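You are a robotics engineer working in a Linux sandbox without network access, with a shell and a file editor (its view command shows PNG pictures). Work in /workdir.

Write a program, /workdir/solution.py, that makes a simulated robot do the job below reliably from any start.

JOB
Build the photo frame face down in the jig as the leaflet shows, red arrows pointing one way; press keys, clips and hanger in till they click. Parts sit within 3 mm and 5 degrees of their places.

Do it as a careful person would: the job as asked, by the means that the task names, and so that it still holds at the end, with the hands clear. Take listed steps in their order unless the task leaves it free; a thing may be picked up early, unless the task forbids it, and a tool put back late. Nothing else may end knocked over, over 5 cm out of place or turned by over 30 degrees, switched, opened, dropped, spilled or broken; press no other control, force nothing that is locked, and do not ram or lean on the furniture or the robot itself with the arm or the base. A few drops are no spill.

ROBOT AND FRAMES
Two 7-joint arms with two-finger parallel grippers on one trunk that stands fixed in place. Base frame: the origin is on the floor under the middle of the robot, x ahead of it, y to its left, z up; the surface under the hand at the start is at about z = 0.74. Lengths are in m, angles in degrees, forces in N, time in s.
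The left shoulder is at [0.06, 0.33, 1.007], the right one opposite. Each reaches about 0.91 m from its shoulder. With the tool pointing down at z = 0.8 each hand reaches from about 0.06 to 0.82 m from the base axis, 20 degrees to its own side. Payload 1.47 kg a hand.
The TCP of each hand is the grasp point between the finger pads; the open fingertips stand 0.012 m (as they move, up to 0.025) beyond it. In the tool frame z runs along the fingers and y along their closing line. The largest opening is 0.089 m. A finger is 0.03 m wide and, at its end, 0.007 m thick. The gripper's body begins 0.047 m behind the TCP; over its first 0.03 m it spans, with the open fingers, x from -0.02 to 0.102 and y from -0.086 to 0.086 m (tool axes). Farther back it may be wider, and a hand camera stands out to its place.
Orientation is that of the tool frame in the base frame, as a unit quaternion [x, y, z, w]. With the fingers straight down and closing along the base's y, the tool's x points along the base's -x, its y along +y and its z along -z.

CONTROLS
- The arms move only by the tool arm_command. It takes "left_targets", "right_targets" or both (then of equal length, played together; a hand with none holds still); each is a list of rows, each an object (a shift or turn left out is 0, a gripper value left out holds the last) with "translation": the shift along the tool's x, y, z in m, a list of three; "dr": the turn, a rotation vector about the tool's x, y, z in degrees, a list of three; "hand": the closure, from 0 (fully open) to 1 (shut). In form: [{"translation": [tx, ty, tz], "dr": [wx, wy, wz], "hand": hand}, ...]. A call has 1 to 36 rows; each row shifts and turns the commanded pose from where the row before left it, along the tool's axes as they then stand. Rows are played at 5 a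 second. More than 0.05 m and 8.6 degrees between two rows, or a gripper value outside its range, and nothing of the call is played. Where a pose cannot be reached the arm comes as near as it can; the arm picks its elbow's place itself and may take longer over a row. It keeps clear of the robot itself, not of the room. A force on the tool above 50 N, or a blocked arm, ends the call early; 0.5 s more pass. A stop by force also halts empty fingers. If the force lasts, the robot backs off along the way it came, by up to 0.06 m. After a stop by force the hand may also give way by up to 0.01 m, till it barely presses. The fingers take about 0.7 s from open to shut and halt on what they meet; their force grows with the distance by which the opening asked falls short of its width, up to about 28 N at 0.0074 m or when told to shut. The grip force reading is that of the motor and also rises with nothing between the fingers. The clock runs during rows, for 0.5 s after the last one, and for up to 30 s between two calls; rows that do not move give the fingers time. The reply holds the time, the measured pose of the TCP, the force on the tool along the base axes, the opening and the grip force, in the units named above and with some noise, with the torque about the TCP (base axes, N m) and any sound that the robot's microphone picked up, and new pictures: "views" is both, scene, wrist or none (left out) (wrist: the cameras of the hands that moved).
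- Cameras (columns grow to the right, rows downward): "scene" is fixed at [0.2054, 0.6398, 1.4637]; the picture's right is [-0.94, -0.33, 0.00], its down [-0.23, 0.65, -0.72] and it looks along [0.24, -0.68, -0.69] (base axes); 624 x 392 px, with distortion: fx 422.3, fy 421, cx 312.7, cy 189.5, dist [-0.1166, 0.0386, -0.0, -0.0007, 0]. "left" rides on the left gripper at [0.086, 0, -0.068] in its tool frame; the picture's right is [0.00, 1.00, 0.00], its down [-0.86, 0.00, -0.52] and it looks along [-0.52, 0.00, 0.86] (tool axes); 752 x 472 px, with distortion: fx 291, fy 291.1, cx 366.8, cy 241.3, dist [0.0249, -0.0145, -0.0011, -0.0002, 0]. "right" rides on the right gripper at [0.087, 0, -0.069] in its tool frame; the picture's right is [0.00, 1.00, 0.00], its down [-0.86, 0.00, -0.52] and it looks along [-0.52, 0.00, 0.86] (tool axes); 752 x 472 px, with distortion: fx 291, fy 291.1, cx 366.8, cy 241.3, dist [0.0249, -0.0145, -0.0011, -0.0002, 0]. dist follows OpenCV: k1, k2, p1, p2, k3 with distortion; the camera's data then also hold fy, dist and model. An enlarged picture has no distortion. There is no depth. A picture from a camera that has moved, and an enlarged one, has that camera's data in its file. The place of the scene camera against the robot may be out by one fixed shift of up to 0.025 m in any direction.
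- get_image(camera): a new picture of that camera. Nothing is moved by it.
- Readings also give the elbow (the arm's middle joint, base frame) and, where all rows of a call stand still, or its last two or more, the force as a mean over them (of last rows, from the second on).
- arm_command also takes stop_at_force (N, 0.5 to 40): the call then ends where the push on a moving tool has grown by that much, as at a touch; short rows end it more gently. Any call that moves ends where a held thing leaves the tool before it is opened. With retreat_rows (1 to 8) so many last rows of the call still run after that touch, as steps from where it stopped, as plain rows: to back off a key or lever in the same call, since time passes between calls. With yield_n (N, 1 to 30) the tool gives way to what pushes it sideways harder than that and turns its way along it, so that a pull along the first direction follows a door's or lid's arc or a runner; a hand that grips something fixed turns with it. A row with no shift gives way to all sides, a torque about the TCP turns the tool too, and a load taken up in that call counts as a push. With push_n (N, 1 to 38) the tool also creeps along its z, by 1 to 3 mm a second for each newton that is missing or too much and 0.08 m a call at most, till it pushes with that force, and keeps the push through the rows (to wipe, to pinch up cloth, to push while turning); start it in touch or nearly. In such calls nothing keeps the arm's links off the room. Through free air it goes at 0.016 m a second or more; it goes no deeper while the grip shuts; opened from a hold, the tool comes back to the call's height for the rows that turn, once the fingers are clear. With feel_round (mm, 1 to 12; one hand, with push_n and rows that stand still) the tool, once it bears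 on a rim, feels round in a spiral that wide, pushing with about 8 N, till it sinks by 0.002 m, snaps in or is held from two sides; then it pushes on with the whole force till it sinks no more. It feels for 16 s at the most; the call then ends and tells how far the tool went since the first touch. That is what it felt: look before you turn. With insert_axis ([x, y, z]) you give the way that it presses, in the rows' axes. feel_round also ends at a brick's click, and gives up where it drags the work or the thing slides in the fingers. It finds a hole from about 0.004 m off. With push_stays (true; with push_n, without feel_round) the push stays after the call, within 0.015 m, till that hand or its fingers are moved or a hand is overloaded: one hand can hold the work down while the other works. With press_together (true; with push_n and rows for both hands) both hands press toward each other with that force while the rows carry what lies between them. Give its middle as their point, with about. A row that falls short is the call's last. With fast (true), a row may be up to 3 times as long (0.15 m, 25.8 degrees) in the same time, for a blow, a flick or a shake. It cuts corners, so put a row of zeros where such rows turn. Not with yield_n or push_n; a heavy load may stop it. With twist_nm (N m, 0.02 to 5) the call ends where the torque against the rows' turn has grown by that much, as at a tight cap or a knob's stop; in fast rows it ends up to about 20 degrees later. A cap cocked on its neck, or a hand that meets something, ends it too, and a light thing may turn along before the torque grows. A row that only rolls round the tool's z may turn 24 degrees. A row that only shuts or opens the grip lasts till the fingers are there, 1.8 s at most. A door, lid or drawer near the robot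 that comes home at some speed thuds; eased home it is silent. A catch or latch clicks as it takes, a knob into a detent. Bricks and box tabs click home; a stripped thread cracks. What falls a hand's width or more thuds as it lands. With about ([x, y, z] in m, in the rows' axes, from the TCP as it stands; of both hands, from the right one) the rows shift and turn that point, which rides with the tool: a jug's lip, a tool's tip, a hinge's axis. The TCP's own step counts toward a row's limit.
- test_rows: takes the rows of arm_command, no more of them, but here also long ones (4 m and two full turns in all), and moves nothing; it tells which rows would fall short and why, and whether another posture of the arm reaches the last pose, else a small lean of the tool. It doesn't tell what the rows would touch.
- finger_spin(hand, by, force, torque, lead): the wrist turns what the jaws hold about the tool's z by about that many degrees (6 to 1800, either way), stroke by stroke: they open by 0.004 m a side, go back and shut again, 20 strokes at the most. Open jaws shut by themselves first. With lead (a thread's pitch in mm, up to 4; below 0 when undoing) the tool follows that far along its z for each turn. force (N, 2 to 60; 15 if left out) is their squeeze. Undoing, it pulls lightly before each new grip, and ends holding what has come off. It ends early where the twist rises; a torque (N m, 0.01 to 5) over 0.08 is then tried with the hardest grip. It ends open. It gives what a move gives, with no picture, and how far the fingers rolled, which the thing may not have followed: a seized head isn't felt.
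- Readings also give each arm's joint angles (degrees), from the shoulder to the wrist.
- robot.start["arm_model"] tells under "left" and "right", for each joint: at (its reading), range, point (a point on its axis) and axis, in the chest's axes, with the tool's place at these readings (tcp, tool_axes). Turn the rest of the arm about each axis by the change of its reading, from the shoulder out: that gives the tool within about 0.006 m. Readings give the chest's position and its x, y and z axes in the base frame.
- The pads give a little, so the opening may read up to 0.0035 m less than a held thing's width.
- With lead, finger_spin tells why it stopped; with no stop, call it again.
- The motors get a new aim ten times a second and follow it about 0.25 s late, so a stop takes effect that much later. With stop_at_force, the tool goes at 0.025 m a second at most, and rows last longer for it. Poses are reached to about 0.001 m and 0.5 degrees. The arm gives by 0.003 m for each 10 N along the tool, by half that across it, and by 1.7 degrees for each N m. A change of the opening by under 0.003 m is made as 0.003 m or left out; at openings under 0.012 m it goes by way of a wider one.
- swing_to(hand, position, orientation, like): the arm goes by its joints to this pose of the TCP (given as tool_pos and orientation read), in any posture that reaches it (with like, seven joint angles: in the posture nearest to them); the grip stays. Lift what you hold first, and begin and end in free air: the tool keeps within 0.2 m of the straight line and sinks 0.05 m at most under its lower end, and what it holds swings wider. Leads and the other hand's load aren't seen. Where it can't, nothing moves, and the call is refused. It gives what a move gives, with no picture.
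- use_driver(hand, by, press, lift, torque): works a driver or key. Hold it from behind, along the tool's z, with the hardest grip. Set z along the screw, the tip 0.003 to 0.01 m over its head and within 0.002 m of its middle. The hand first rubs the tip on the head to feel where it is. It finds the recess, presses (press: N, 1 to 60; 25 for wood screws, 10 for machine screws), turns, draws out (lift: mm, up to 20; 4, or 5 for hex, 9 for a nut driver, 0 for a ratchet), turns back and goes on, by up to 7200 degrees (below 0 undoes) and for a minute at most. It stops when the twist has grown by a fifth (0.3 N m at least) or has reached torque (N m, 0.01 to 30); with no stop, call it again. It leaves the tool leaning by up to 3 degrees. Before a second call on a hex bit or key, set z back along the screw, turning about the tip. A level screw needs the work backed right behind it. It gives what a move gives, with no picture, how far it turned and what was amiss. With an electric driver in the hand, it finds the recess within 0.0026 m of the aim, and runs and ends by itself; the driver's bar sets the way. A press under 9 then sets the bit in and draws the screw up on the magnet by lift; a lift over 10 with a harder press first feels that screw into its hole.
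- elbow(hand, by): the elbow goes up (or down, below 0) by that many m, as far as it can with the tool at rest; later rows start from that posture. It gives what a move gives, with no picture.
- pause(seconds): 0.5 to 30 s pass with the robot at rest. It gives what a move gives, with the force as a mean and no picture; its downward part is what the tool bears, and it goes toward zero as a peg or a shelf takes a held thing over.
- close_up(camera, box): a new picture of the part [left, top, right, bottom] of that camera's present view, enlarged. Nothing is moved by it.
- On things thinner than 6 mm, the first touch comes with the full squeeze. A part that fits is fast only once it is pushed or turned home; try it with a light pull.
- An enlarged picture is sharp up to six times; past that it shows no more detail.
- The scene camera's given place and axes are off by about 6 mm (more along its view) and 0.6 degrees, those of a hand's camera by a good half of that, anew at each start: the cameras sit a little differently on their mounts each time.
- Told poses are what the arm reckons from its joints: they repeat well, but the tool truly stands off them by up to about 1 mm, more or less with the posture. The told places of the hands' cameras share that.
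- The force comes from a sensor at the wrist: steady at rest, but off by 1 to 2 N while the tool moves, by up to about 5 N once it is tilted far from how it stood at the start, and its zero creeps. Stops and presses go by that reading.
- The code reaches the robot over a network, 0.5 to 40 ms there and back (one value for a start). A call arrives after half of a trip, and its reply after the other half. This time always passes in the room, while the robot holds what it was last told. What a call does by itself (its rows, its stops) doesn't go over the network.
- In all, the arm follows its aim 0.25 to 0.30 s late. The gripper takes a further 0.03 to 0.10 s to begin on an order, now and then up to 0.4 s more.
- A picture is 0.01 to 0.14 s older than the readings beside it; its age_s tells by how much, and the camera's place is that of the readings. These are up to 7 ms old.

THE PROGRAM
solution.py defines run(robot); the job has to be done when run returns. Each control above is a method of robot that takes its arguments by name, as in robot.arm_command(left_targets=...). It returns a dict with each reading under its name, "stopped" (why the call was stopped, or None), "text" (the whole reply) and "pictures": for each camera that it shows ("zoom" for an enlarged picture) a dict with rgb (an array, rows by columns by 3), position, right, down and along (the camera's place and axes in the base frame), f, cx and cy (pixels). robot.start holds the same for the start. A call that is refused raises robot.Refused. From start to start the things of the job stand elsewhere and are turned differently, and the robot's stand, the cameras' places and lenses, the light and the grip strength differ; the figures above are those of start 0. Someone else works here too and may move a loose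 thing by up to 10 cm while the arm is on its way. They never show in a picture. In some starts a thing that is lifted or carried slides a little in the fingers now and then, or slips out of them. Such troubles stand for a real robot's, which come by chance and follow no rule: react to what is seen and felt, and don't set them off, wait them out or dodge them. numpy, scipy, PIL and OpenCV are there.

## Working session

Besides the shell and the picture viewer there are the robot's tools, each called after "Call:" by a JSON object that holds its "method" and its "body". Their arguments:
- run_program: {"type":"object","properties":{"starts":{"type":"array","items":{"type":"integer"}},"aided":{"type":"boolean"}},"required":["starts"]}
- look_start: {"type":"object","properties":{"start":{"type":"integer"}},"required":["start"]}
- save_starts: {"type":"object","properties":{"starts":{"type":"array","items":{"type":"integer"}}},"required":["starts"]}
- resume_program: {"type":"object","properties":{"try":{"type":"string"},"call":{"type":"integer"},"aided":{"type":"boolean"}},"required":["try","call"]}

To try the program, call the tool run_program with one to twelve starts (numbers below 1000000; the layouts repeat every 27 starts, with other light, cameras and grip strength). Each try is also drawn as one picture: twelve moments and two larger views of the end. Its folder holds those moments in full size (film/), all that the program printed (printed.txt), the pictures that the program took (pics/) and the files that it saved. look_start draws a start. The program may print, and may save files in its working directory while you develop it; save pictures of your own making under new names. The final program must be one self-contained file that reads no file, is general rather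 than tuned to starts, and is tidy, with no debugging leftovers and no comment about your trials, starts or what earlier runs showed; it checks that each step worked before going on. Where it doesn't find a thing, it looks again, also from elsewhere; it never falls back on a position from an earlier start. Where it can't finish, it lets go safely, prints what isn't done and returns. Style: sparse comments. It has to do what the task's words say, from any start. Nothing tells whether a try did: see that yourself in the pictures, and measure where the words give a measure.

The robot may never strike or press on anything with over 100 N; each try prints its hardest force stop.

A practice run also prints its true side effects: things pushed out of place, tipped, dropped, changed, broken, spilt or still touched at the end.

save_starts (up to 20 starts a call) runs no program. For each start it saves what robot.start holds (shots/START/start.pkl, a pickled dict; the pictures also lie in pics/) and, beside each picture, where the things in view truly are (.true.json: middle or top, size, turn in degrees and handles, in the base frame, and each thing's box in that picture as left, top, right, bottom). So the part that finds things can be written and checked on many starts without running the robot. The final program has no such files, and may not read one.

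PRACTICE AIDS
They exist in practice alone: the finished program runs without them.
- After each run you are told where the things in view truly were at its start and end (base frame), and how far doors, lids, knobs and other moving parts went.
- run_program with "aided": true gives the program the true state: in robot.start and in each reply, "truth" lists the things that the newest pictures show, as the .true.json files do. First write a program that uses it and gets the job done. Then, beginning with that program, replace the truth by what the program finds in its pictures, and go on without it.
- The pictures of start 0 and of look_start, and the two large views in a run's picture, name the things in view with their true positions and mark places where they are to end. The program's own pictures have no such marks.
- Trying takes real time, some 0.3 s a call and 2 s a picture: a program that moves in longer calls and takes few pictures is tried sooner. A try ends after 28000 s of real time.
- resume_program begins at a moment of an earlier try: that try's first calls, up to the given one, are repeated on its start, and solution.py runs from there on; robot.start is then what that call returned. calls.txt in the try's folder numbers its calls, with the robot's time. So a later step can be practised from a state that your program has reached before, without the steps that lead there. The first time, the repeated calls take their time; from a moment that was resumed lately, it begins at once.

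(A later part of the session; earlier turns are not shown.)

Call:
{"method": "run_program", "body": {"starts": [306,307,308,309,310,311,312,313,314,315,316,317]}}

```text
start 306: the program ran to its end; ended at 2737 s after 1549 calls; force stops 0; side effects: none; picture: runs/053_start306/film.png
truly, at the start (base frame, m): short frame rail middle [0.605, 0.155, 0.759], turned 0.0 degrees; long frame rail middle [0.605, 0.083, 0.759], turned 0.0 degrees; short frame rail middle [0.605, 0.227, 0.759], turned 0.0 degrees; long frame rail middle [0.651, 0.299, 0.759], turned 13.0 degrees; small glass pane middle [0.68, -0.297, 0.775], turned 0.0 degrees; mounted photo middle [0.55, -0.297, 0.775], turned 0.0 degrees; photo back middle [0.62, -0.452, 0.776], turned -90.0 degrees; bow tie key middle [0.455, 0.33, 0.755], turned 96.0 degrees; back clip middle [0.551, -0.21, 0.754], turned -120.0 degrees; bow tie key middle [0.401, 0.006, 0.745], turned 103.0 degrees; back clip middle [0.522, -0.495, 0.754], turned -82.0 degrees; bow tie key middle [0.403, 0.134, 0.746], turned 41.0 degrees; back clip middle [0.463, -0.522, 0.745], turned 84.0 degrees; bow tie key middle [0.402, 0.314, 0.746], turned 136.0 degrees; back clip middle [0.395, -0.442, 0.745], turned 116.0 degrees; toothed brass hanger middle [0.439, -0.527, 0.75], turned -76.0 degrees
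truly, at the end (base frame, m): short frame rail middle [0.685, -0.082, 0.768], turned -90.0 degrees; long frame rail middle [0.596, -0.146, 0.768], turned 180.0 degrees; short frame rail middle [0.507, -0.081, 0.768], turned 90.0 degrees; long frame rail middle [0.596, -0.018, 0.768], turned 0.0 degrees; small glass pane middle [0.596, -0.083, 0.771], turned 90.0 degrees; mounted photo middle [0.596, -0.082, 0.773], turned -90.0 degrees; photo back middle [0.595, -0.082, 0.776], turned -90.0 degrees; bow tie key middle [0.688, -0.149, 0.772], turned 89.0 degrees; back clip middle [0.596, -0.136, 0.78], turned 179.0 degrees; bow tie key middle [0.688, -0.015, 0.772], turned 1.0 degrees; back clip middle [0.675, -0.082, 0.78], turned -90.0 degrees; bow tie key middle [0.504, -0.149, 0.772], turned 0.0 degrees; back clip middle [0.517, -0.081, 0.78], turned 90.0 degrees; bow tie key middle [0.504, -0.014, 0.772], turned -89.0 degrees; back clip middle [0.596, -0.028, 0.78], turned 0.0 degrees; toothed brass hanger middle [0.645, -0.082, 0.779], turned -90.0 degrees
Looking again: the key slipped out.
Looking again: the key was the wrong way up.
Looking again: the key slipped out.
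Looking again: the key slipped out.
Looking again: the clip slipped out.
Looking again: the clip slipped out.
Looking again: the clip slipped out.
Looking again: left arm finds no way to [ 0.68 -0.08  0.84].
The frame is built.
calls 1544 pics 229 t 2737 cpu 151 real 3214

start 307: the program ran to its end; ended at 1917 s after 1122 calls; force stops 0; side effects: none; picture: runs/053_start307/film.png
truly, at the start (base frame, m): short frame rail middle [0.505, 0.155, 0.759], turned 0.0 degrees; long frame rail middle [0.505, 0.083, 0.759], turned 0.0 degrees; short frame rail middle [0.463, 0.234, 0.759], turned -178.0 degrees; long frame rail middle [0.571, 0.311, 0.759], turned 4.0 degrees; small glass pane middle [0.58, -0.297, 0.775], turned 0.0 degrees; mounted photo middle [0.45, -0.297, 0.775], turned 0.0 degrees; photo back middle [0.52, -0.452, 0.776], turned -90.0 degrees; bow tie key middle [0.425, 0.364, 0.748], turned 173.0 degrees; back clip middle [0.303, 0.04, 0.745], turned -154.0 degrees; bow tie key middle [0.609, 0.216, 0.755], turned 42.0 degrees; back clip middle [0.295, -0.362, 0.748], turned 118.0 degrees; bow tie key middle [0.299, 0.342, 0.746], turned 2.0 degrees; back clip middle [0.328, -0.183, 0.754], turned 1.0 degrees; bow tie key middle [0.415, 0.308, 0.755], turned -132.0 degrees; back clip middle [0.418, -0.466, 0.754], turned -136.0 degrees; toothed brass hanger middle [0.418, -0.53, 0.745], turned -14.0 degrees
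truly, at the end (base frame, m): short frame rail middle [0.585, -0.082, 0.768], turned -90.0 degrees; long frame rail middle [0.496, -0.146, 0.768], turned -180.0 degrees; short frame rail middle [0.407, -0.082, 0.768], turned 90.0 degrees; long frame rail middle [0.496, -0.018, 0.768], turned 0.0 degrees; small glass pane middle [0.497, -0.083, 0.771], turned 90.0 degrees; mounted photo middle [0.495, -0.081, 0.773], turned -90.0 degrees; photo back middle [0.495, -0.082, 0.776], turned -90.0 degrees; bow tie key middle [0.404, -0.015, 0.772], turned -90.0 degrees; back clip middle [0.496, -0.028, 0.78], turned 0.0 degrees; bow tie key middle [0.588, -0.149, 0.772], turned 90.0 degrees; back clip middle [0.575, -0.082, 0.78], turned -90.0 degrees; bow tie key middle [0.404, -0.149, 0.772], turned 1.0 degrees; back clip middle [0.496, -0.136, 0.78], turned -180.0 degrees; bow tie key middle [0.588, -0.015, 0.772], turned -179.0 degrees; back clip middle [0.417, -0.082, 0.78], turned 90.0 degrees; toothed brass hanger middle [0.545, -0.082, 0.779], turned -90.0 degrees
The frame is built.
calls 1122 pics 156 t 1917 cpu 72 real 2259

start 308: the program ran to its end; ended at 2360 s after 1358 calls; force stops 0; side effects: none; picture: runs/053_start308/film.png
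truly, at the start (base frame, m): short frame rail middle [0.505, 0.205, 0.759], turned 0.0 degrees; long frame rail middle [0.505, 0.133, 0.759], turned 0.0 degrees; short frame rail middle [0.505, 0.277, 0.759], turned 0.0 degrees; long frame rail middle [0.505, 0.349, 0.759], turned 0.0 degrees; small glass pane middle [0.58, -0.247, 0.775], turned 0.0 degrees; mounted photo middle [0.45, -0.247, 0.775], turned 0.0 degrees; photo back middle [0.52, -0.402, 0.776], turned -90.0 degrees; bow tie key middle [0.499, 0.413, 0.746], turned 76.0 degrees; back clip middle [0.304, -0.379, 0.745], turned -162.0 degrees; bow tie key middle [0.395, 0.262, 0.755], turned -167.0 degrees; back clip middle [0.287, -0.213, 0.745], turned 72.0 degrees; bow tie key middle [0.316, -0.017, 0.755], turned 48.0 degrees; back clip middle [0.409, -0.363, 0.754], turned 94.0 degrees; bow tie key middle [0.337, 0.337, 0.755], turned -83.0 degrees; back clip middle [0.567, -0.492, 0.745], turned 56.0 degrees; toothed brass hanger middle [0.465, -0.478, 0.745], turned 13.0 degrees
truly, at the end (base frame, m): short frame rail middle [0.585, -0.031, 0.768], turned -90.0 degrees; long frame rail middle [0.496, -0.096, 0.768], turned -180.0 degrees; short frame rail middle [0.407, -0.031, 0.768], turned 90.0 degrees; long frame rail middle [0.496, 0.033, 0.768], turned 0.0 degrees; small glass pane middle [0.496, -0.032, 0.771], turned 90.0 degrees; mounted photo middle [0.496, -0.032, 0.773], turned -90.0 degrees; photo back middle [0.496, -0.032, 0.776], turned -90.0 degrees; bow tie key middle [0.404, 0.036, 0.772], turned 90.0 degrees; back clip middle [0.575, -0.031, 0.78], turned -90.0 degrees; bow tie key middle [0.588, -0.098, 0.772], turned -88.0 degrees; back clip middle [0.496, -0.086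, 0.78], turned -180.0 degrees; bow tie key middle [0.404, -0.099, 0.772], turned 179.0 degrees; back clip middle [0.496, 0.023, 0.78], turned 0.0 degrees; bow tie key middle [0.588, 0.036, 0.772], turned 0.0 degrees; back clip middle [0.417, -0.031, 0.78], turned 89.0 degrees; toothed brass hanger middle [0.546, -0.032, 0.779], turned -89.0 degrees
Looking again: the key slipped out.
Looking again: the key was the wrong way up.
Looking again: the fingers did not close on the clip.
Looking again: the clip slipped out.
The frame is built.
calls 1358 pics 192 t 2360 cpu 135 real 2776

start 309: the program ran to its end; ended at 2069 s after 1165 calls; force stops 0; side effects: none; picture: runs/053_start309/film.png
truly, at the start (base frame, m): short frame rail middle [0.505, 0.205, 0.759], turned 0.0 degrees; long frame rail middle [0.505, 0.133, 0.759], turned 0.0 degrees; short frame rail middle [0.505, 0.277, 0.759], turned 0.0 degrees; long frame rail middle [0.531, 0.383, 0.759], turned -22.0 degrees; small glass pane middle [0.58, -0.247, 0.775], turned 0.0 degrees; mounted photo middle [0.45, -0.247, 0.775], turned 0.0 degrees; photo back middle [0.52, -0.402, 0.776], turned -90.0 degrees; bow tie key middle [0.306, 0.144, 0.746], turned -43.0 degrees; back clip middle [0.398, -0.192, 0.754], turned -10.0 degrees; bow tie key middle [0.322, 0.043, 0.755], turned 44.0 degrees; back clip middle [0.308, -0.448, 0.745], turned -33.0 degrees; bow tie key middle [0.366, 0.304, 0.755], turned 63.0 degrees; back clip middle [0.41, -0.384, 0.754], turned 170.0 degrees; bow tie key middle [0.362, 0.175, 0.755], turned 122.0 degrees; back clip middle [0.321, -0.177, 0.754], turned -10.0 degrees; toothed brass hanger middle [0.652, -0.303, 0.749], turned 47.0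 degrees
truly, at the end (base frame, m): short frame rail middle [0.585, -0.032, 0.768], turned -90.0 degrees; long frame rail middle [0.496, -0.096, 0.768], turned 180.0 degrees; short frame rail middle [0.407, -0.032, 0.768], turned 90.0 degrees; long frame rail middle [0.496, 0.032, 0.768], turned 0.0 degrees; small glass pane middle [0.496, -0.033, 0.771], turned -90.0 degrees; mounted photo middle [0.495, -0.031, 0.773], turned -90.0 degrees; photo back middle [0.496, -0.033, 0.776], turned -90.0 degrees; bow tie key middle [0.404, 0.035, 0.772], turned -90.0 degrees; back clip middle [0.496, 0.022, 0.78], turned 0.0 degrees; bow tie key middle [0.588, -0.099, 0.772], turned 90.0 degrees; back clip middle [0.417, -0.032, 0.78], turned 89.0 degrees; bow tie key middle [0.404, -0.099, 0.772], turned -1.0 degrees; back clip middle [0.575, -0.032, 0.78], turned -90.0 degrees; bow tie key middle [0.588, 0.035, 0.772], turned -1.0 degrees; back clip middle [0.496, -0.086, 0.78], turned 180.0 degrees; toothed brass hanger middle [0.546, -0.033, 0.779], turned 89.0 degrees
The frame is built.
calls 1165 pics 175 t 2069 cpu 179 real 2506

start 310: the program ran to its end; ended at 1980 s after 1146 calls; force stops 0; side effects: none; picture: runs/053_start310/film.png
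truly, at the start (base frame, m): short frame rail middle [0.655, 0.255, 0.759], turned 0.0 degrees; long frame rail middle [0.655, 0.183, 0.759], turned 0.0 degrees; short frame rail middle [0.655, 0.327, 0.759], turned 0.0 degrees; long frame rail middle [0.655, 0.399, 0.759], turned 0.0 degrees; small glass pane middle [0.73, -0.197, 0.775], turned 0.0 degrees; mounted photo middle [0.6, -0.197, 0.775], turned 0.0 degrees; photo back middle [0.67, -0.352, 0.776], turned -90.0 degrees; bow tie key middle [0.495, 0.174, 0.755], turned -165.0 degrees; back clip middle [0.444, -0.108, 0.745], turned 151.0 degrees; bow tie key middle [0.457, 0.367, 0.746], turned 147.0 degrees; back clip middle [0.581, -0.351, 0.754], turned 122.0 degrees; bow tie key middle [0.467, 0.447, 0.755], turned -71.0 degrees; back clip middle [0.576, -0.3, 0.754], turned -83.0 degrees; bow tie key middle [0.595, 0.445, 0.755], turned 17.0 degrees; back clip middle [0.441, -0.304, 0.748], turned -123.0 degrees; toothed brass hanger middle [0.56, -0.403, 0.754], turned -22.0 degrees
truly, at the end (base frame, m): short frame rail middle [0.734, 0.017, 0.768], turned -90.0 degrees; long frame rail middle [0.645, -0.047, 0.768], turned -180.0 degrees; short frame rail middle [0.556, 0.017, 0.768], turned 90.0 degrees; long frame rail middle [0.645, 0.081, 0.768], turned 0.0 degrees; small glass pane middle [0.645, 0.018, 0.771], turned 90.0 degrees; mounted photo middle [0.646, 0.016, 0.773], turned -90.0 degrees; photo back middle [0.645, 0.016, 0.776], turned -90.0 degrees; bow tie key middle [0.737, -0.05, 0.772], turned -90.0 degrees; back clip middle [0.645, 0.071, 0.78], turned 0.0 degrees; bow tie key middle [0.553, 0.084, 0.772], turned 91.0 degrees; back clip middle [0.566, 0.017, 0.78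], turned 90.0 degrees; bow tie key middle [0.553, -0.05, 0.772], turned -180.0 degrees; back clip middle [0.724, 0.017, 0.78], turned -90.0 degrees; bow tie key middle [0.737, 0.084, 0.772], turned 0.0 degrees; back clip middle [0.645, -0.037, 0.78], turned -180.0 degrees; toothed brass hanger middle [0.695, 0.016, 0.779], turned -89.0 degrees
Looking again: left arm finds no way to [0.74 0.04 0.85].
Looking again: the fingers did not close on the short rail.
Looking again: the clip slipped out.
The frame is built.
calls 1139 pics 164 t 1980 cpu 72 real 2336

start 311: the program ran to its end; ended at 2168 s after 1295 calls; force stops 0; side effects: none; picture: runs/053_start311/film.png
truly, at the start (base frame, m): short frame rail middle [0.555, 0.205, 0.759], turned 0.0 degrees; long frame rail middle [0.494, 0.102, 0.759], turned 176.0 degrees; short frame rail middle [0.555, 0.277, 0.759], turned 0.0 degrees; long frame rail middle [0.555, 0.349, 0.759], turned 0.0 degrees; small glass pane middle [0.63, -0.247, 0.775], turned 0.0 degrees; mounted photo middle [0.5, -0.247, 0.775], turned 0.0 degrees; photo back middle [0.57, -0.402, 0.776], turned -90.0 degrees; bow tie key middle [0.414, 0.19, 0.755], turned 28.0 degrees; back clip middle [0.559, -0.154, 0.754], turned 107.0 degrees; bow tie key middle [0.66, 0.253, 0.755], turned 96.0 degrees; back clip middle [0.439, -0.35, 0.754], turned 153.0 degrees; bow tie key middle [0.506, 0.421, 0.746], turned -9.0 degrees; back clip middle [0.362, -0.488, 0.745], turned -122.0 degrees; bow tie key middle [0.387, 0.412, 0.745], turned -14.0 degrees; back clip middle [0.438, -0.414, 0.754], turned 86.0 degrees; toothed brass hanger middle [0.357, -0.16, 0.75], turned -168.0 degrees
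truly, at the end (base frame, m): short frame rail middle [0.635, -0.032, 0.768], turned -90.0 degrees; long frame rail middle [0.546, -0.096, 0.768], turned 180.0 degrees; short frame rail middle [0.456, -0.032, 0.768], turned 90.0 degrees; long frame rail middle [0.546, 0.032, 0.768], turned 0.0 degrees; small glass pane middle [0.546, -0.033, 0.771], turned 90.0 degrees; mounted photo middle [0.545, -0.032, 0.773], turned -90.0 degrees; photo back middle [0.545, -0.032, 0.776], turned -90.0 degrees; bow tie key middle [0.638, 0.035, 0.772], turned 0.0 degrees; back clip middle [0.546, -0.086, 0.78], turned 180.0 degrees; bow tie key middle [0.638, -0.099, 0.772], turned 90.0 degrees; back clip middle [0.546, 0.022, 0.78], turned 0.0 degrees; bow tie key middle [0.453, 0.035, 0.772], turned -90.0 degrees; back clip middle [0.466, -0.032, 0.78], turned 90.0 degrees; bow tie key middle [0.454, -0.099, 0.772], turned 179.0 degrees; back clip middle [0.625, -0.032, 0.78], turned -90.0 degrees; toothed brass hanger middle [0.595, -0.031, 0.779], turned -90.0 degrees
Looking again: the key was the wrong way up.
Looking again: the key was the wrong way up.
The frame is built.
calls 1295 pics 184 t 2168 cpu 91 real 2597

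start 312: the program ran to its end; ended at 2575 s after 1435 calls; force stops 0; side effects: none; picture: runs/053_start312/film.png
truly, at the start (base frame, m): short frame rail middle [0.455, 0.205, 0.759], turned 0.0 degrees; long frame rail middle [0.436, 0.141, 0.759], turned 9.0 degrees; short frame rail middle [0.455, 0.277, 0.759], turned 0.0 degrees; long frame rail middle [0.374, 0.381, 0.759], turned -7.0 degrees; small glass pane middle [0.53, -0.247, 0.775], turned 0.0 degrees; mounted photo middle [0.4, -0.247, 0.775], turned 0.0 degrees; photo back middle [0.47, -0.402, 0.776], turned -90.0 degrees; bow tie key middle [0.343, 0.262, 0.755], turned 85.0 degrees; back clip middle [0.258, -0.059, 0.745], turned -140.0 degrees; bow tie key middle [0.254, 0.169, 0.745], turned 167.0 degrees; back clip middle [0.484, -0.338, 0.754], turned 174.0 degrees; bow tie key middle [0.249, 0.103, 0.748], turned -102.0 degrees; back clip middle [0.464, -0.237, 0.754], turned 46.0 degrees; bow tie key middle [0.287, -0.006, 0.755], turned 175.0 degrees; back clip middle [0.425, -0.157, 0.754], turned -63.0 degrees; toothed brass hanger middle [0.339, -0.343, 0.754], turned 93.0 degrees
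truly, at the end (base frame, m): short frame rail middle [0.534, -0.031, 0.768], turned -90.0 degrees; long frame rail middle [0.445, -0.096, 0.768], turned -180.0 degrees; short frame rail middle [0.356, -0.031, 0.768], turned 90.0 degrees; long frame rail middle [0.445, 0.033, 0.768], turned 0.0 degrees; small glass pane middle [0.446, -0.032, 0.771], turned 90.0 degrees; mounted photo middle [0.445, -0.031, 0.773], turned -90.0 degrees; photo back middle [0.445, -0.031, 0.776], turned -90.0 degrees; bow tie key middle [0.537, 0.036, 0.772], turned -179.0 degrees; back clip middle [0.524, -0.031, 0.78], turned -90.0 degrees; bow tie key middle [0.353, 0.036, 0.772], turned -88.0 degrees; back clip middle [0.366, -0.031, 0.78], turned 90.0 degrees; bow tie key middle [0.353, -0.099, 0.772], turned 0.0 degrees; back clip middle [0.445, -0.086, 0.78], turned -180.0 degrees; bow tie key middle [0.538, -0.098, 0.772], turned -90.0 degrees; back clip middle [0.445, 0.023, 0.78], turned 0.0 degrees; toothed brass hanger middle [0.495, -0.03, 0.779], turned 90.0 degrees
Looking again: the key was the wrong way up.
Looking again: the key was the wrong way up.
The frame is built.
calls 1435 pics 197 t 2575 cpu 109 real 3059

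start 313: the program ran to its end; ended at 2009 s after 1174 calls; force stops 0; side effects: none; picture: runs/053_start313/film.png
truly, at the start (base frame, m): short frame rail middle [0.605, 0.205, 0.759], turned 0.0 degrees; long frame rail middle [0.605, 0.133, 0.759], turned 0.0 degrees; short frame rail middle [0.605, 0.277, 0.759], turned 0.0 degrees; long frame rail middle [0.657, 0.407, 0.759], turned -142.0 degrees; small glass pane middle [0.68, -0.247, 0.775], turned 0.0 degrees; mounted photo middle [0.55, -0.247, 0.775], turned 0.0 degrees; photo back middle [0.62, -0.402, 0.776], turned -90.0 degrees; bow tie key middle [0.496, 0.383, 0.755], turned 102.0 degrees; back clip middle [0.42, -0.203, 0.754], turned -2.0 degrees; bow tie key middle [0.452, 0.349, 0.755], turned -176.0 degrees; back clip middle [0.42, -0.345, 0.754], turned 5.0 degrees; bow tie key middle [0.452, 0.103, 0.755], turned -134.0 degrees; back clip middle [0.781, -0.323, 0.745], turned 89.0 degrees; bow tie key middle [0.534, 0.091, 0.755], turned -2.0 degrees; back clip middle [0.762, -0.188, 0.745], turned -97.0 degrees; toothed brass hanger middle [0.465, -0.152, 0.753], turned -29.0 degrees
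truly, at the end (base frame, m): short frame rail middle [0.685, -0.031, 0.768], turned -90.0 degrees; long frame rail middle [0.596, -0.095, 0.768], turned 180.0 degrees; short frame rail middle [0.507, -0.031, 0.768], turned 90.0 degrees; long frame rail middle [0.596, 0.033, 0.768], turned 0.0 degrees; small glass pane middle [0.595, -0.031, 0.771], turned 90.0 degrees; mounted photo middle [0.596, -0.032, 0.773], turned -90.0 degrees; photo back middle [0.596, -0.032, 0.776], turned -90.0 degrees; back clip middle [0.596, 0.023, 0.78], turned 0.0 degrees; bow tie key middle [0.504, 0.036, 0.772], turned -90.0 degrees; back clip middle [0.517, -0.031, 0.78], turned 90.0 degrees; bow tie key middle [0.688, 0.036, 0.772], turned -179.0 degrees; back clip middle [0.675, -0.031, 0.78], turned -90.0 degrees; bow tie key middle [0.688, -0.098, 0.772], turned 90.0 degrees; back clip middle [0.596, -0.085, 0.78], turned 180.0 degrees; toothed brass hanger middle [0.646, -0.032, 0.779], turned -90.0 degrees; keepsake button middle [0.433, 0.488, 0.75], turned -90.0 degrees
Looking again: the key slipped out.
Looking again: the clip slipped out.
The frame is built.
calls 1172 pics 166 t 2009 cpu 94 real 2375

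start 314: the program ran to its end; ended at 3424 s after 1603 calls; force stops 0; side effects: none; picture: runs/053_start314/film.png
truly, at the start (base frame, m): short frame rail middle [0.455, 0.205, 0.759], turned 0.0 degrees; long frame rail middle [0.479, 0.144, 0.759], turned 1.0 degrees; short frame rail middle [0.503, 0.283, 0.759], turned -8.0 degrees; long frame rail middle [0.458, 0.384, 0.759], turned 161.0 degrees; small glass pane middle [0.53, -0.247, 0.775], turned 0.0 degrees; mounted photo middle [0.4, -0.247, 0.775], turned 0.0 degrees; photo back middle [0.47, -0.402, 0.776], turned -90.0 degrees; bow tie key middle [0.298, 0.379, 0.755], turned -48.0 degrees; back clip middle [0.287, -0.026, 0.754], turned -7.0 degrees; bow tie key middle [0.275, 0.181, 0.755], turned 151.0 degrees; back clip middle [0.238, 0.098, 0.745], turned -9.0 degrees; bow tie key middle [0.319, 0.175, 0.755], turned -110.0 degrees; back clip middle [0.327, -0.376, 0.754], turned -136.0 degrees; bow tie key middle [0.25, -0.074, 0.748], turned 80.0 degrees; back clip middle [0.237, -0.112, 0.745], turned 135.0 degrees; toothed brass hanger middle [0.272, -0.436, 0.752], turned -127.0 degrees
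truly, at the end (base frame, m): small glass pane middle [0.446, -0.032, 0.771], turned 90.0 degrees; mounted photo middle [0.445, -0.031, 0.773], turned -90.0 degrees; photo back middle [0.445, -0.032, 0.776], turned -90.0 degrees; back clip middle [0.446, -0.086, 0.78], turned -180.0 degrees; back clip middle [0.445, 0.022, 0.78], turned 0.0 degrees; back clip middle [0.355, -0.344, 0.762], turned -86.0 degrees; bow tie key middle [0.354, -0.099, 0.772], turned 0.0 degrees; toothed brass hanger middle [0.271, -0.436, 0.752], turned -128.0 degrees; keepsake button middle [0.283, 0.488, 0.75], turned -90.0 degrees; peg holder middle [0.283, 0.548, 0.744], turned -90.0 degrees
Looking again: the key slipped out.
Looking again: the clip slipped out.
Stopped: no clip is to be seen.
Not done: clip 4, hanger.
calls 1603 pics 305 t 3424 cpu 595 real 3900

start 315: the program ran to its end; ended at 2629 s after 1525 calls; force stops 1, the hardest at 50 N; side effects: none; picture: runs/053_start315/film.png
truly, at the start (base frame, m): short frame rail middle [0.505, 0.205, 0.759], turned 0.0 degrees; long frame rail middle [0.505, 0.133, 0.759], turned 0.0 degrees; short frame rail middle [0.505, 0.277, 0.759], turned 0.0 degrees; long frame rail middle [0.479, 0.398, 0.759], turned 166.0 degrees; small glass pane middle [0.58, -0.247, 0.775], turned 0.0 degrees; mounted photo middle [0.45, -0.247, 0.775], turned 0.0 degrees; photo back middle [0.52, -0.402, 0.776], turned -90.0 degrees; bow tie key middle [0.386, 0.272, 0.755], turned -59.0 degrees; back clip middle [0.33, -0.148, 0.754], turned -27.0 degrees; bow tie key middle [0.325, 0.018, 0.755], turned -179.0 degrees; back clip middle [0.383, -0.157, 0.754], turned -168.0 degrees; bow tie key middle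 [0.36, 0.137, 0.755], turned 149.0 degrees; back clip middle [0.509, -0.336, 0.754], turned 178.0 degrees; bow tie key middle [0.304, 0.18, 0.745], turned 105.0 degrees; back clip middle [0.318, -0.239, 0.754], turned 2.0 degrees; toothed brass hanger middle [0.435, -0.459, 0.754], turned -176.0 degrees
truly, at the end (base frame, m): short frame rail middle [0.584, -0.031, 0.768], turned -90.0 degrees; long frame rail middle [0.496, -0.096, 0.768], turned -180.0 degrees; short frame rail middle [0.406, -0.032, 0.768], turned 90.0 degrees; long frame rail middle [0.495, 0.032, 0.768], turned 0.0 degrees; mounted photo middle [0.494, -0.032, 0.773], turned -90.0 degrees; photo back middle [0.494, -0.032, 0.776], turned -89.0 degrees; bow tie key middle [0.404, -0.1, 0.772], turned 1.0 degrees; back clip middle [0.495, -0.086, 0.78], turned -180.0 degrees; bow tie key middle [0.588, -0.098, 0.772], turned -90.0 degrees; back clip middle [0.495, 0.022, 0.78], turned 0.0 degrees; bow tie key middle [0.587, 0.036, 0.772], turned 180.0 degrees; back clip middle [0.574, -0.031, 0.78], turned -90.0 degrees; bow tie key middle [0.402, 0.035, 0.772], turned 90.0 degrees; back clip middle [0.416, -0.032, 0.78], turned 90.0 degrees; toothed brass hanger middle [0.544, -0.031, 0.779], turned -89.0 degrees; keepsake button middle [0.333, 0.488, 0.75], turned -90.0 degrees
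Looking again: the key has slid in the fingers.
Looking again: the key was the wrong way up.
Looking again: the clip was stuck.
Looking again: the clip slipped out.
Looking again: the clip slipped out.
Looking again: the clip slipped out.
Looking again: the hanger slipped out.
The frame is built.
calls 1525 pics 228 t 2629 cpu 155 real 3336

start 316: the program ran to its end; ended at 2950 s after 1657 calls; force stops 0; side effects: none; picture: runs/053_start316/film.png
truly, at the start (base frame, m): short frame rail middle [0.655, 0.255, 0.759], turned 0.0 degrees; long frame rail middle [0.655, 0.183, 0.759], turned 0.0 degrees; short frame rail middle [0.655, 0.327, 0.759], turned 0.0 degrees; long frame rail middle [0.655, 0.399, 0.759], turned 0.0 degrees; small glass pane middle [0.73, -0.197, 0.775], turned 0.0 degrees; mounted photo middle [0.6, -0.197, 0.775], turned 0.0 degrees; photo back middle [0.67, -0.352, 0.776], turned -90.0 degrees; bow tie key middle [0.478, 0.071, 0.755], turned 38.0 degrees; back clip middle [0.785, -0.105, 0.754], turned -67.0 degrees; bow tie key middle [0.694, 0.444, 0.755], turned 56.0 degrees; back clip middle [0.514, -0.323, 0.754], turned -123.0 degrees; bow tie key middle [0.451, 0.429, 0.745], turned -70.0 degrees; back clip middle [0.581, -0.372, 0.754], turned -20.0 degrees; bow tie key middle [0.539, 0.46, 0.746], turned -168.0 degrees; back clip middle [0.678, -0.293, 0.754], turned -111.0 degrees; toothed brass hanger middle [0.495, -0.4, 0.753], turned 119.0 degrees
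truly, at the end (base frame, m): short frame rail middle [0.734, 0.017, 0.768], turned -90.0 degrees; long frame rail middle [0.645, -0.047, 0.768], turned 180.0 degrees; short frame rail middle [0.556, 0.018, 0.768], turned 90.0 degrees; long frame rail middle [0.645, 0.081, 0.768], turned 0.0 degrees; small glass pane middle [0.645, 0.018, 0.771], turned 90.0 degrees; mounted photo middle [0.645, 0.016, 0.773], turned -90.0 degrees; photo back middle [0.646, 0.017, 0.776], turned -91.0 degrees; bow tie key middle [0.737, -0.05, 0.772], turned 90.0 degrees; back clip middle [0.645, 0.071, 0.78], turned 0.0 degrees; bow tie key middle [0.737, 0.084, 0.772], turned 1.0 degrees; back clip middle [0.724, 0.017, 0.78], turned -90.0 degrees; back clip middle [0.566, 0.018, 0.78], turned 90.0 degrees; bow tie key middle [0.553, 0.085, 0.772], turned -90.0 degrees; back clip middle [0.645, -0.037, 0.78], turned -180.0 degrees; toothed brass hanger middle [0.696, 0.017, 0.779], turned -91.0 degrees; keepsake button middle [0.483, 0.538, 0.75], turned -90.0 degrees
Looking again: the key was the wrong way up.
Looking again: the key was the wrong way up.
Looking again: the key was the wrong way up.
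Looking again: the fingers did not close on the clip.
Looking again: the fingers did not close on the clip.
The frame is built.
calls 1657 pics 223 t 2950 cpu 146 real 3680

start 317: the program ran to its end; ended at 2639 s after 1446 calls; force stops 0; side effects: none; picture: runs/053_start317/film.png
truly, at the start (base frame, m): short frame rail middle [0.405, 0.205, 0.759], turned 0.0 degrees; long frame rail middle [0.405, 0.133, 0.759], turned 0.0 degrees; short frame rail middle [0.405, 0.277, 0.759], turned 0.0 degrees; long frame rail middle [0.475, 0.364, 0.759], turned -164.0 degrees; small glass pane middle [0.48, -0.247, 0.775], turned 0.0 degrees; mounted photo middle [0.35, -0.247, 0.775], turned 0.0 degrees; photo back middle [0.42, -0.402, 0.776], turned -90.0 degrees; bow tie key middle [0.32, 0.346, 0.755], turned -63.0 degrees; back clip middle [0.341, -0.472, 0.748], turned -92.0 degrees; bow tie key middle [0.189, 0.177, 0.745], turned -144.0 degrees; back clip middle [0.204, -0.068, 0.745], turned -58.0 degrees; bow tie key middle [0.296, 0.275, 0.755], turned -120.0 degrees; back clip middle [0.179, -0.433, 0.745], turned 69.0 degrees; bow tie key middle [0.444, 0.092, 0.755], turned -178.0 degrees; back clip middle [0.291, -0.399, 0.754], turned -143.0 degrees; toothed brass hanger middle [0.255, -0.412, 0.761], turned -90.0 degrees
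truly, at the end (base frame, m): short frame rail middle [0.483, -0.033, 0.768], turned -90.0 degrees; long frame rail middle [0.394, -0.097, 0.768], turned 180.0 degrees; short frame rail middle [0.305, -0.032, 0.768], turned 90.0 degrees; long frame rail middle [0.394, 0.031, 0.768], turned 0.0 degrees; small glass pane middle [0.394, -0.032, 0.771], turned 90.0 degrees; mounted photo middle [0.395, -0.032, 0.773], turned -90.0 degrees; photo back middle [0.395, -0.032, 0.776], turned -90.0 degrees; bow tie key middle [0.302, -0.099, 0.772], turned -1.0 degrees; back clip middle [0.394, -0.087, 0.78], turned 180.0 degrees; bow tie key middle [0.302, 0.035, 0.772], turned -89.0 degrees; back clip middle [0.394, 0.021, 0.78], turned 0.0 degrees; bow tie key middle [0.486, 0.034, 0.772], turned -179.0 degrees; back clip middle [0.315, -0.032, 0.78], turned 90.0 degrees; back clip middle [0.473, -0.033, 0.78], turned -90.0 degrees; toothed brass hanger middle [0.445, -0.032, 0.779], turned 90.0 degrees; keepsake button middle [0.233, 0.488, 0.75], turned -90.0 degrees
Looking again: the long rail slipped out.
Looking again: the short rail slipped out.
Looking again: the clip slipped out.
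Looking again: the clip slipped out.
Looking again: the clip slipped out.
The frame is built.
calls 1446 pics 222 t 2639 cpu 254 real 3122
```

```bash
cd /workdir && grep -n -E "inspect_small|slipped|pick #|gather|Stopped" runs/053_start314/log.txt | tail -90 | cut -c1-170
```

```text
217:> inspect_small #505 [-74. 162.   4.] dark
218:> gather #516 key 2 [-74. 162.   4.]
219: > inspect_small #546 [  75. -192.    4.] dark
220: > inspect_small #563 [-183. -447.   -4.] dark
222: > inspect_small #575 [-89.  66.  35.] dark
223: < inspect_small None 13.8s
224: > inspect_small #586 [-94. -65.  35.] dark
225: < inspect_small None 14.1s
226: > inspect_small #597 [  85. -256.    4.] dark
227: > inspect_small #608 [-76. 182.   3.] dark
228: < inspect_small <key [-77. 182.   7.] up [-0.  0.  1.] > 1.4s
229:< gather None 35.0s
232:> pick #619 <key [-196.  -43.    0.] up [-1.  0. -0.] > <G right w9.7 1.45 z[ 0.78  0.   -0.62] in[ 6.    0.   23.42]>
248:> inspect_small #642 [-15. 140.  12.] dark
250:< inspect_small <key [-11. 141.   7.] up [ 0.01 -0.01  1.  ] > 1.7s
251:> gather #655 key 2 [-16. 140.  13.]
254:> pick #655 <key [-11. 141.   7.] up [-0.01  0.01  1.  ] > <G left w9.7 1.81 z[ 0.  0. -1.] in[ 5.    0.   24.99]>
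285:> gather #700 key 1 [-100.  250.    5.]
288:> pick #700 <key [-77. 182.   6.] up [ 0. -0.  1.] > <G left w9.7 1.84 z[ 0.  0. -1.] in[ 5.    0.   24.99]>
339:> gather #783 glass 1 [  85. -215.    5.]
365:> gather #841 photo 1 [ -45. -215.    5.]
393:> gather #899 back 1 [  25. -370.    5.]
419:> gather #954 clip 4 [-110. -230.    5.]
424:> pick #954 <clip [-158.    6.    4.] up [-0.96 -0.06 -0.27] > <G right w3.4 0.65 z[0.96 0.   0.27] in[18.13  0.   20.92]>
447:> gather #1010 clip 3 [-110. -230.    5.]
452:> pick #1010 <clip [-208.  130.   -5.] up [ 0.96 -0.07 -0.28] > <G left w3.4 0.37 z[-1.    0.   -0.06] in[17.24  0.   21.45]>
486:> gather #1067 clip 2 [-110. -230.    5.]
491:> pick #1067 <clip [-208.  -81.   -4.] up [ 0.96 -0.07 -0.28] > <G right w3.4 0.87 z[-0.99  0.    0.11] in[17.23  0.   21.2 ]>
515:> gather #1124 clip 1 [-110. -230.    5.]
520:> pick #1124 <clip [-119. -344.    6.] up [-0.96 -0.08 -0.27] > <G right w3.4 0.59 z[0.96 0.   0.27] in[18.13  0.   20.92]>
527:!!! Looking again: the clip slipped out.
528:> inspect_small #1142 [ -81. -295.    4.] dark
529:< inspect_small None 19.2s
530:> gather #1152 clip 1 [ -81. -295.    4.]
531: > inspect_small #1155 [ -89. -316.    4.] dark
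532: > inspect_small #1175 [  -5. -395.    4.] dark
533: < inspect_small None 19.4s
536: > inspect_small #1214 [  53. -395.    5.] dark
537: < inspect_small None 20.6s
538: > inspect_small #1227 [ -44. -254.    4.] dark
539: < inspect_small None 18.9s
540: > inspect_small #1238 [ -43. -195.    4.] dark
541: < inspect_small None 19.7s
542: > inspect_small #1247 [ -88. -316.    4.] dark
543: > inspect_small #1257 [  87. -255.    4.] dark
544: < inspect_small None 18.7s
545: > inspect_small #1267 [109. -99.  14.] dark
546: < inspect_small None 18.6s
547: > inspect_small #1277 [-138. -414.    4.] dark
549: > inspect_small #1289 [  83. -195.    4.] dark
551: < inspect_small None 18.2s
552: > inspect_small #1301 [-133.   88.   13.] dark
554: < inspect_small None 18.5s
555: > inspect_small #1314 [-136.   70.   10.] dark
557: > inspect_small #1326 [111.  45.  15.] dark
558: > inspect_small #1337 [113. 100.  15.] dark
559: < inspect_small None 17.8s
560: > inspect_small #1346 [-173. -433.   -3.] dark
561: < inspect_small None 19.1s
562: > inspect_small #1358 [-226.  293.   -5.] dark
563: < inspect_small None 18.0s
564: > inspect_small #1369 [-227.  105.   -4.] dark
566: < inspect_small None 19.9s
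567: > inspect_small #1381 [-107.  -98.   16.] dark
571: < inspect_small None 3.8s
573: > inspect_small #1428 [-146. -323.    6.] dark
574: < inspect_small None 18.4s
575: > inspect_small #1440 [ -87. -311.    4.] dark
576: > inspect_small #1451 [  -5. -395.    4.] dark
577: < inspect_small None 17.8s
578: > inspect_small #1461 [  55. -394.    4.] dark
579: < inspect_small None 18.9s
580: > inspect_small #1472 [74. 86. 14.] dark
581: < inspect_small None 17.8s
582: > inspect_small #1482 [-110.  -99.   15.] dark
583: < inspect_small None 19.6s
586: > inspect_small #1531 [  69. -253.    5.] dark
587: < inspect_small None 19.5s
588: > inspect_small #1543 [ -60. -192.    4.] dark
589: < inspect_small None 18.0s
590: > inspect_small #1552 [-183. -406.   -4.] dark
592: < inspect_small None 19.2s
593: > inspect_small #1564 [-132.  101.   13.] dark
595: < inspect_small None 20.3s
596: > inspect_small #1577 [  70. -192.    5.] dark
597: < inspect_small None 18.6s
598: > inspect_small #1588 [-226.  265.   -5.] dark
600: < inspect_small None 20.7s
601:< gather None 461.8s
602:!!! Stopped: no clip is to be seen.
```

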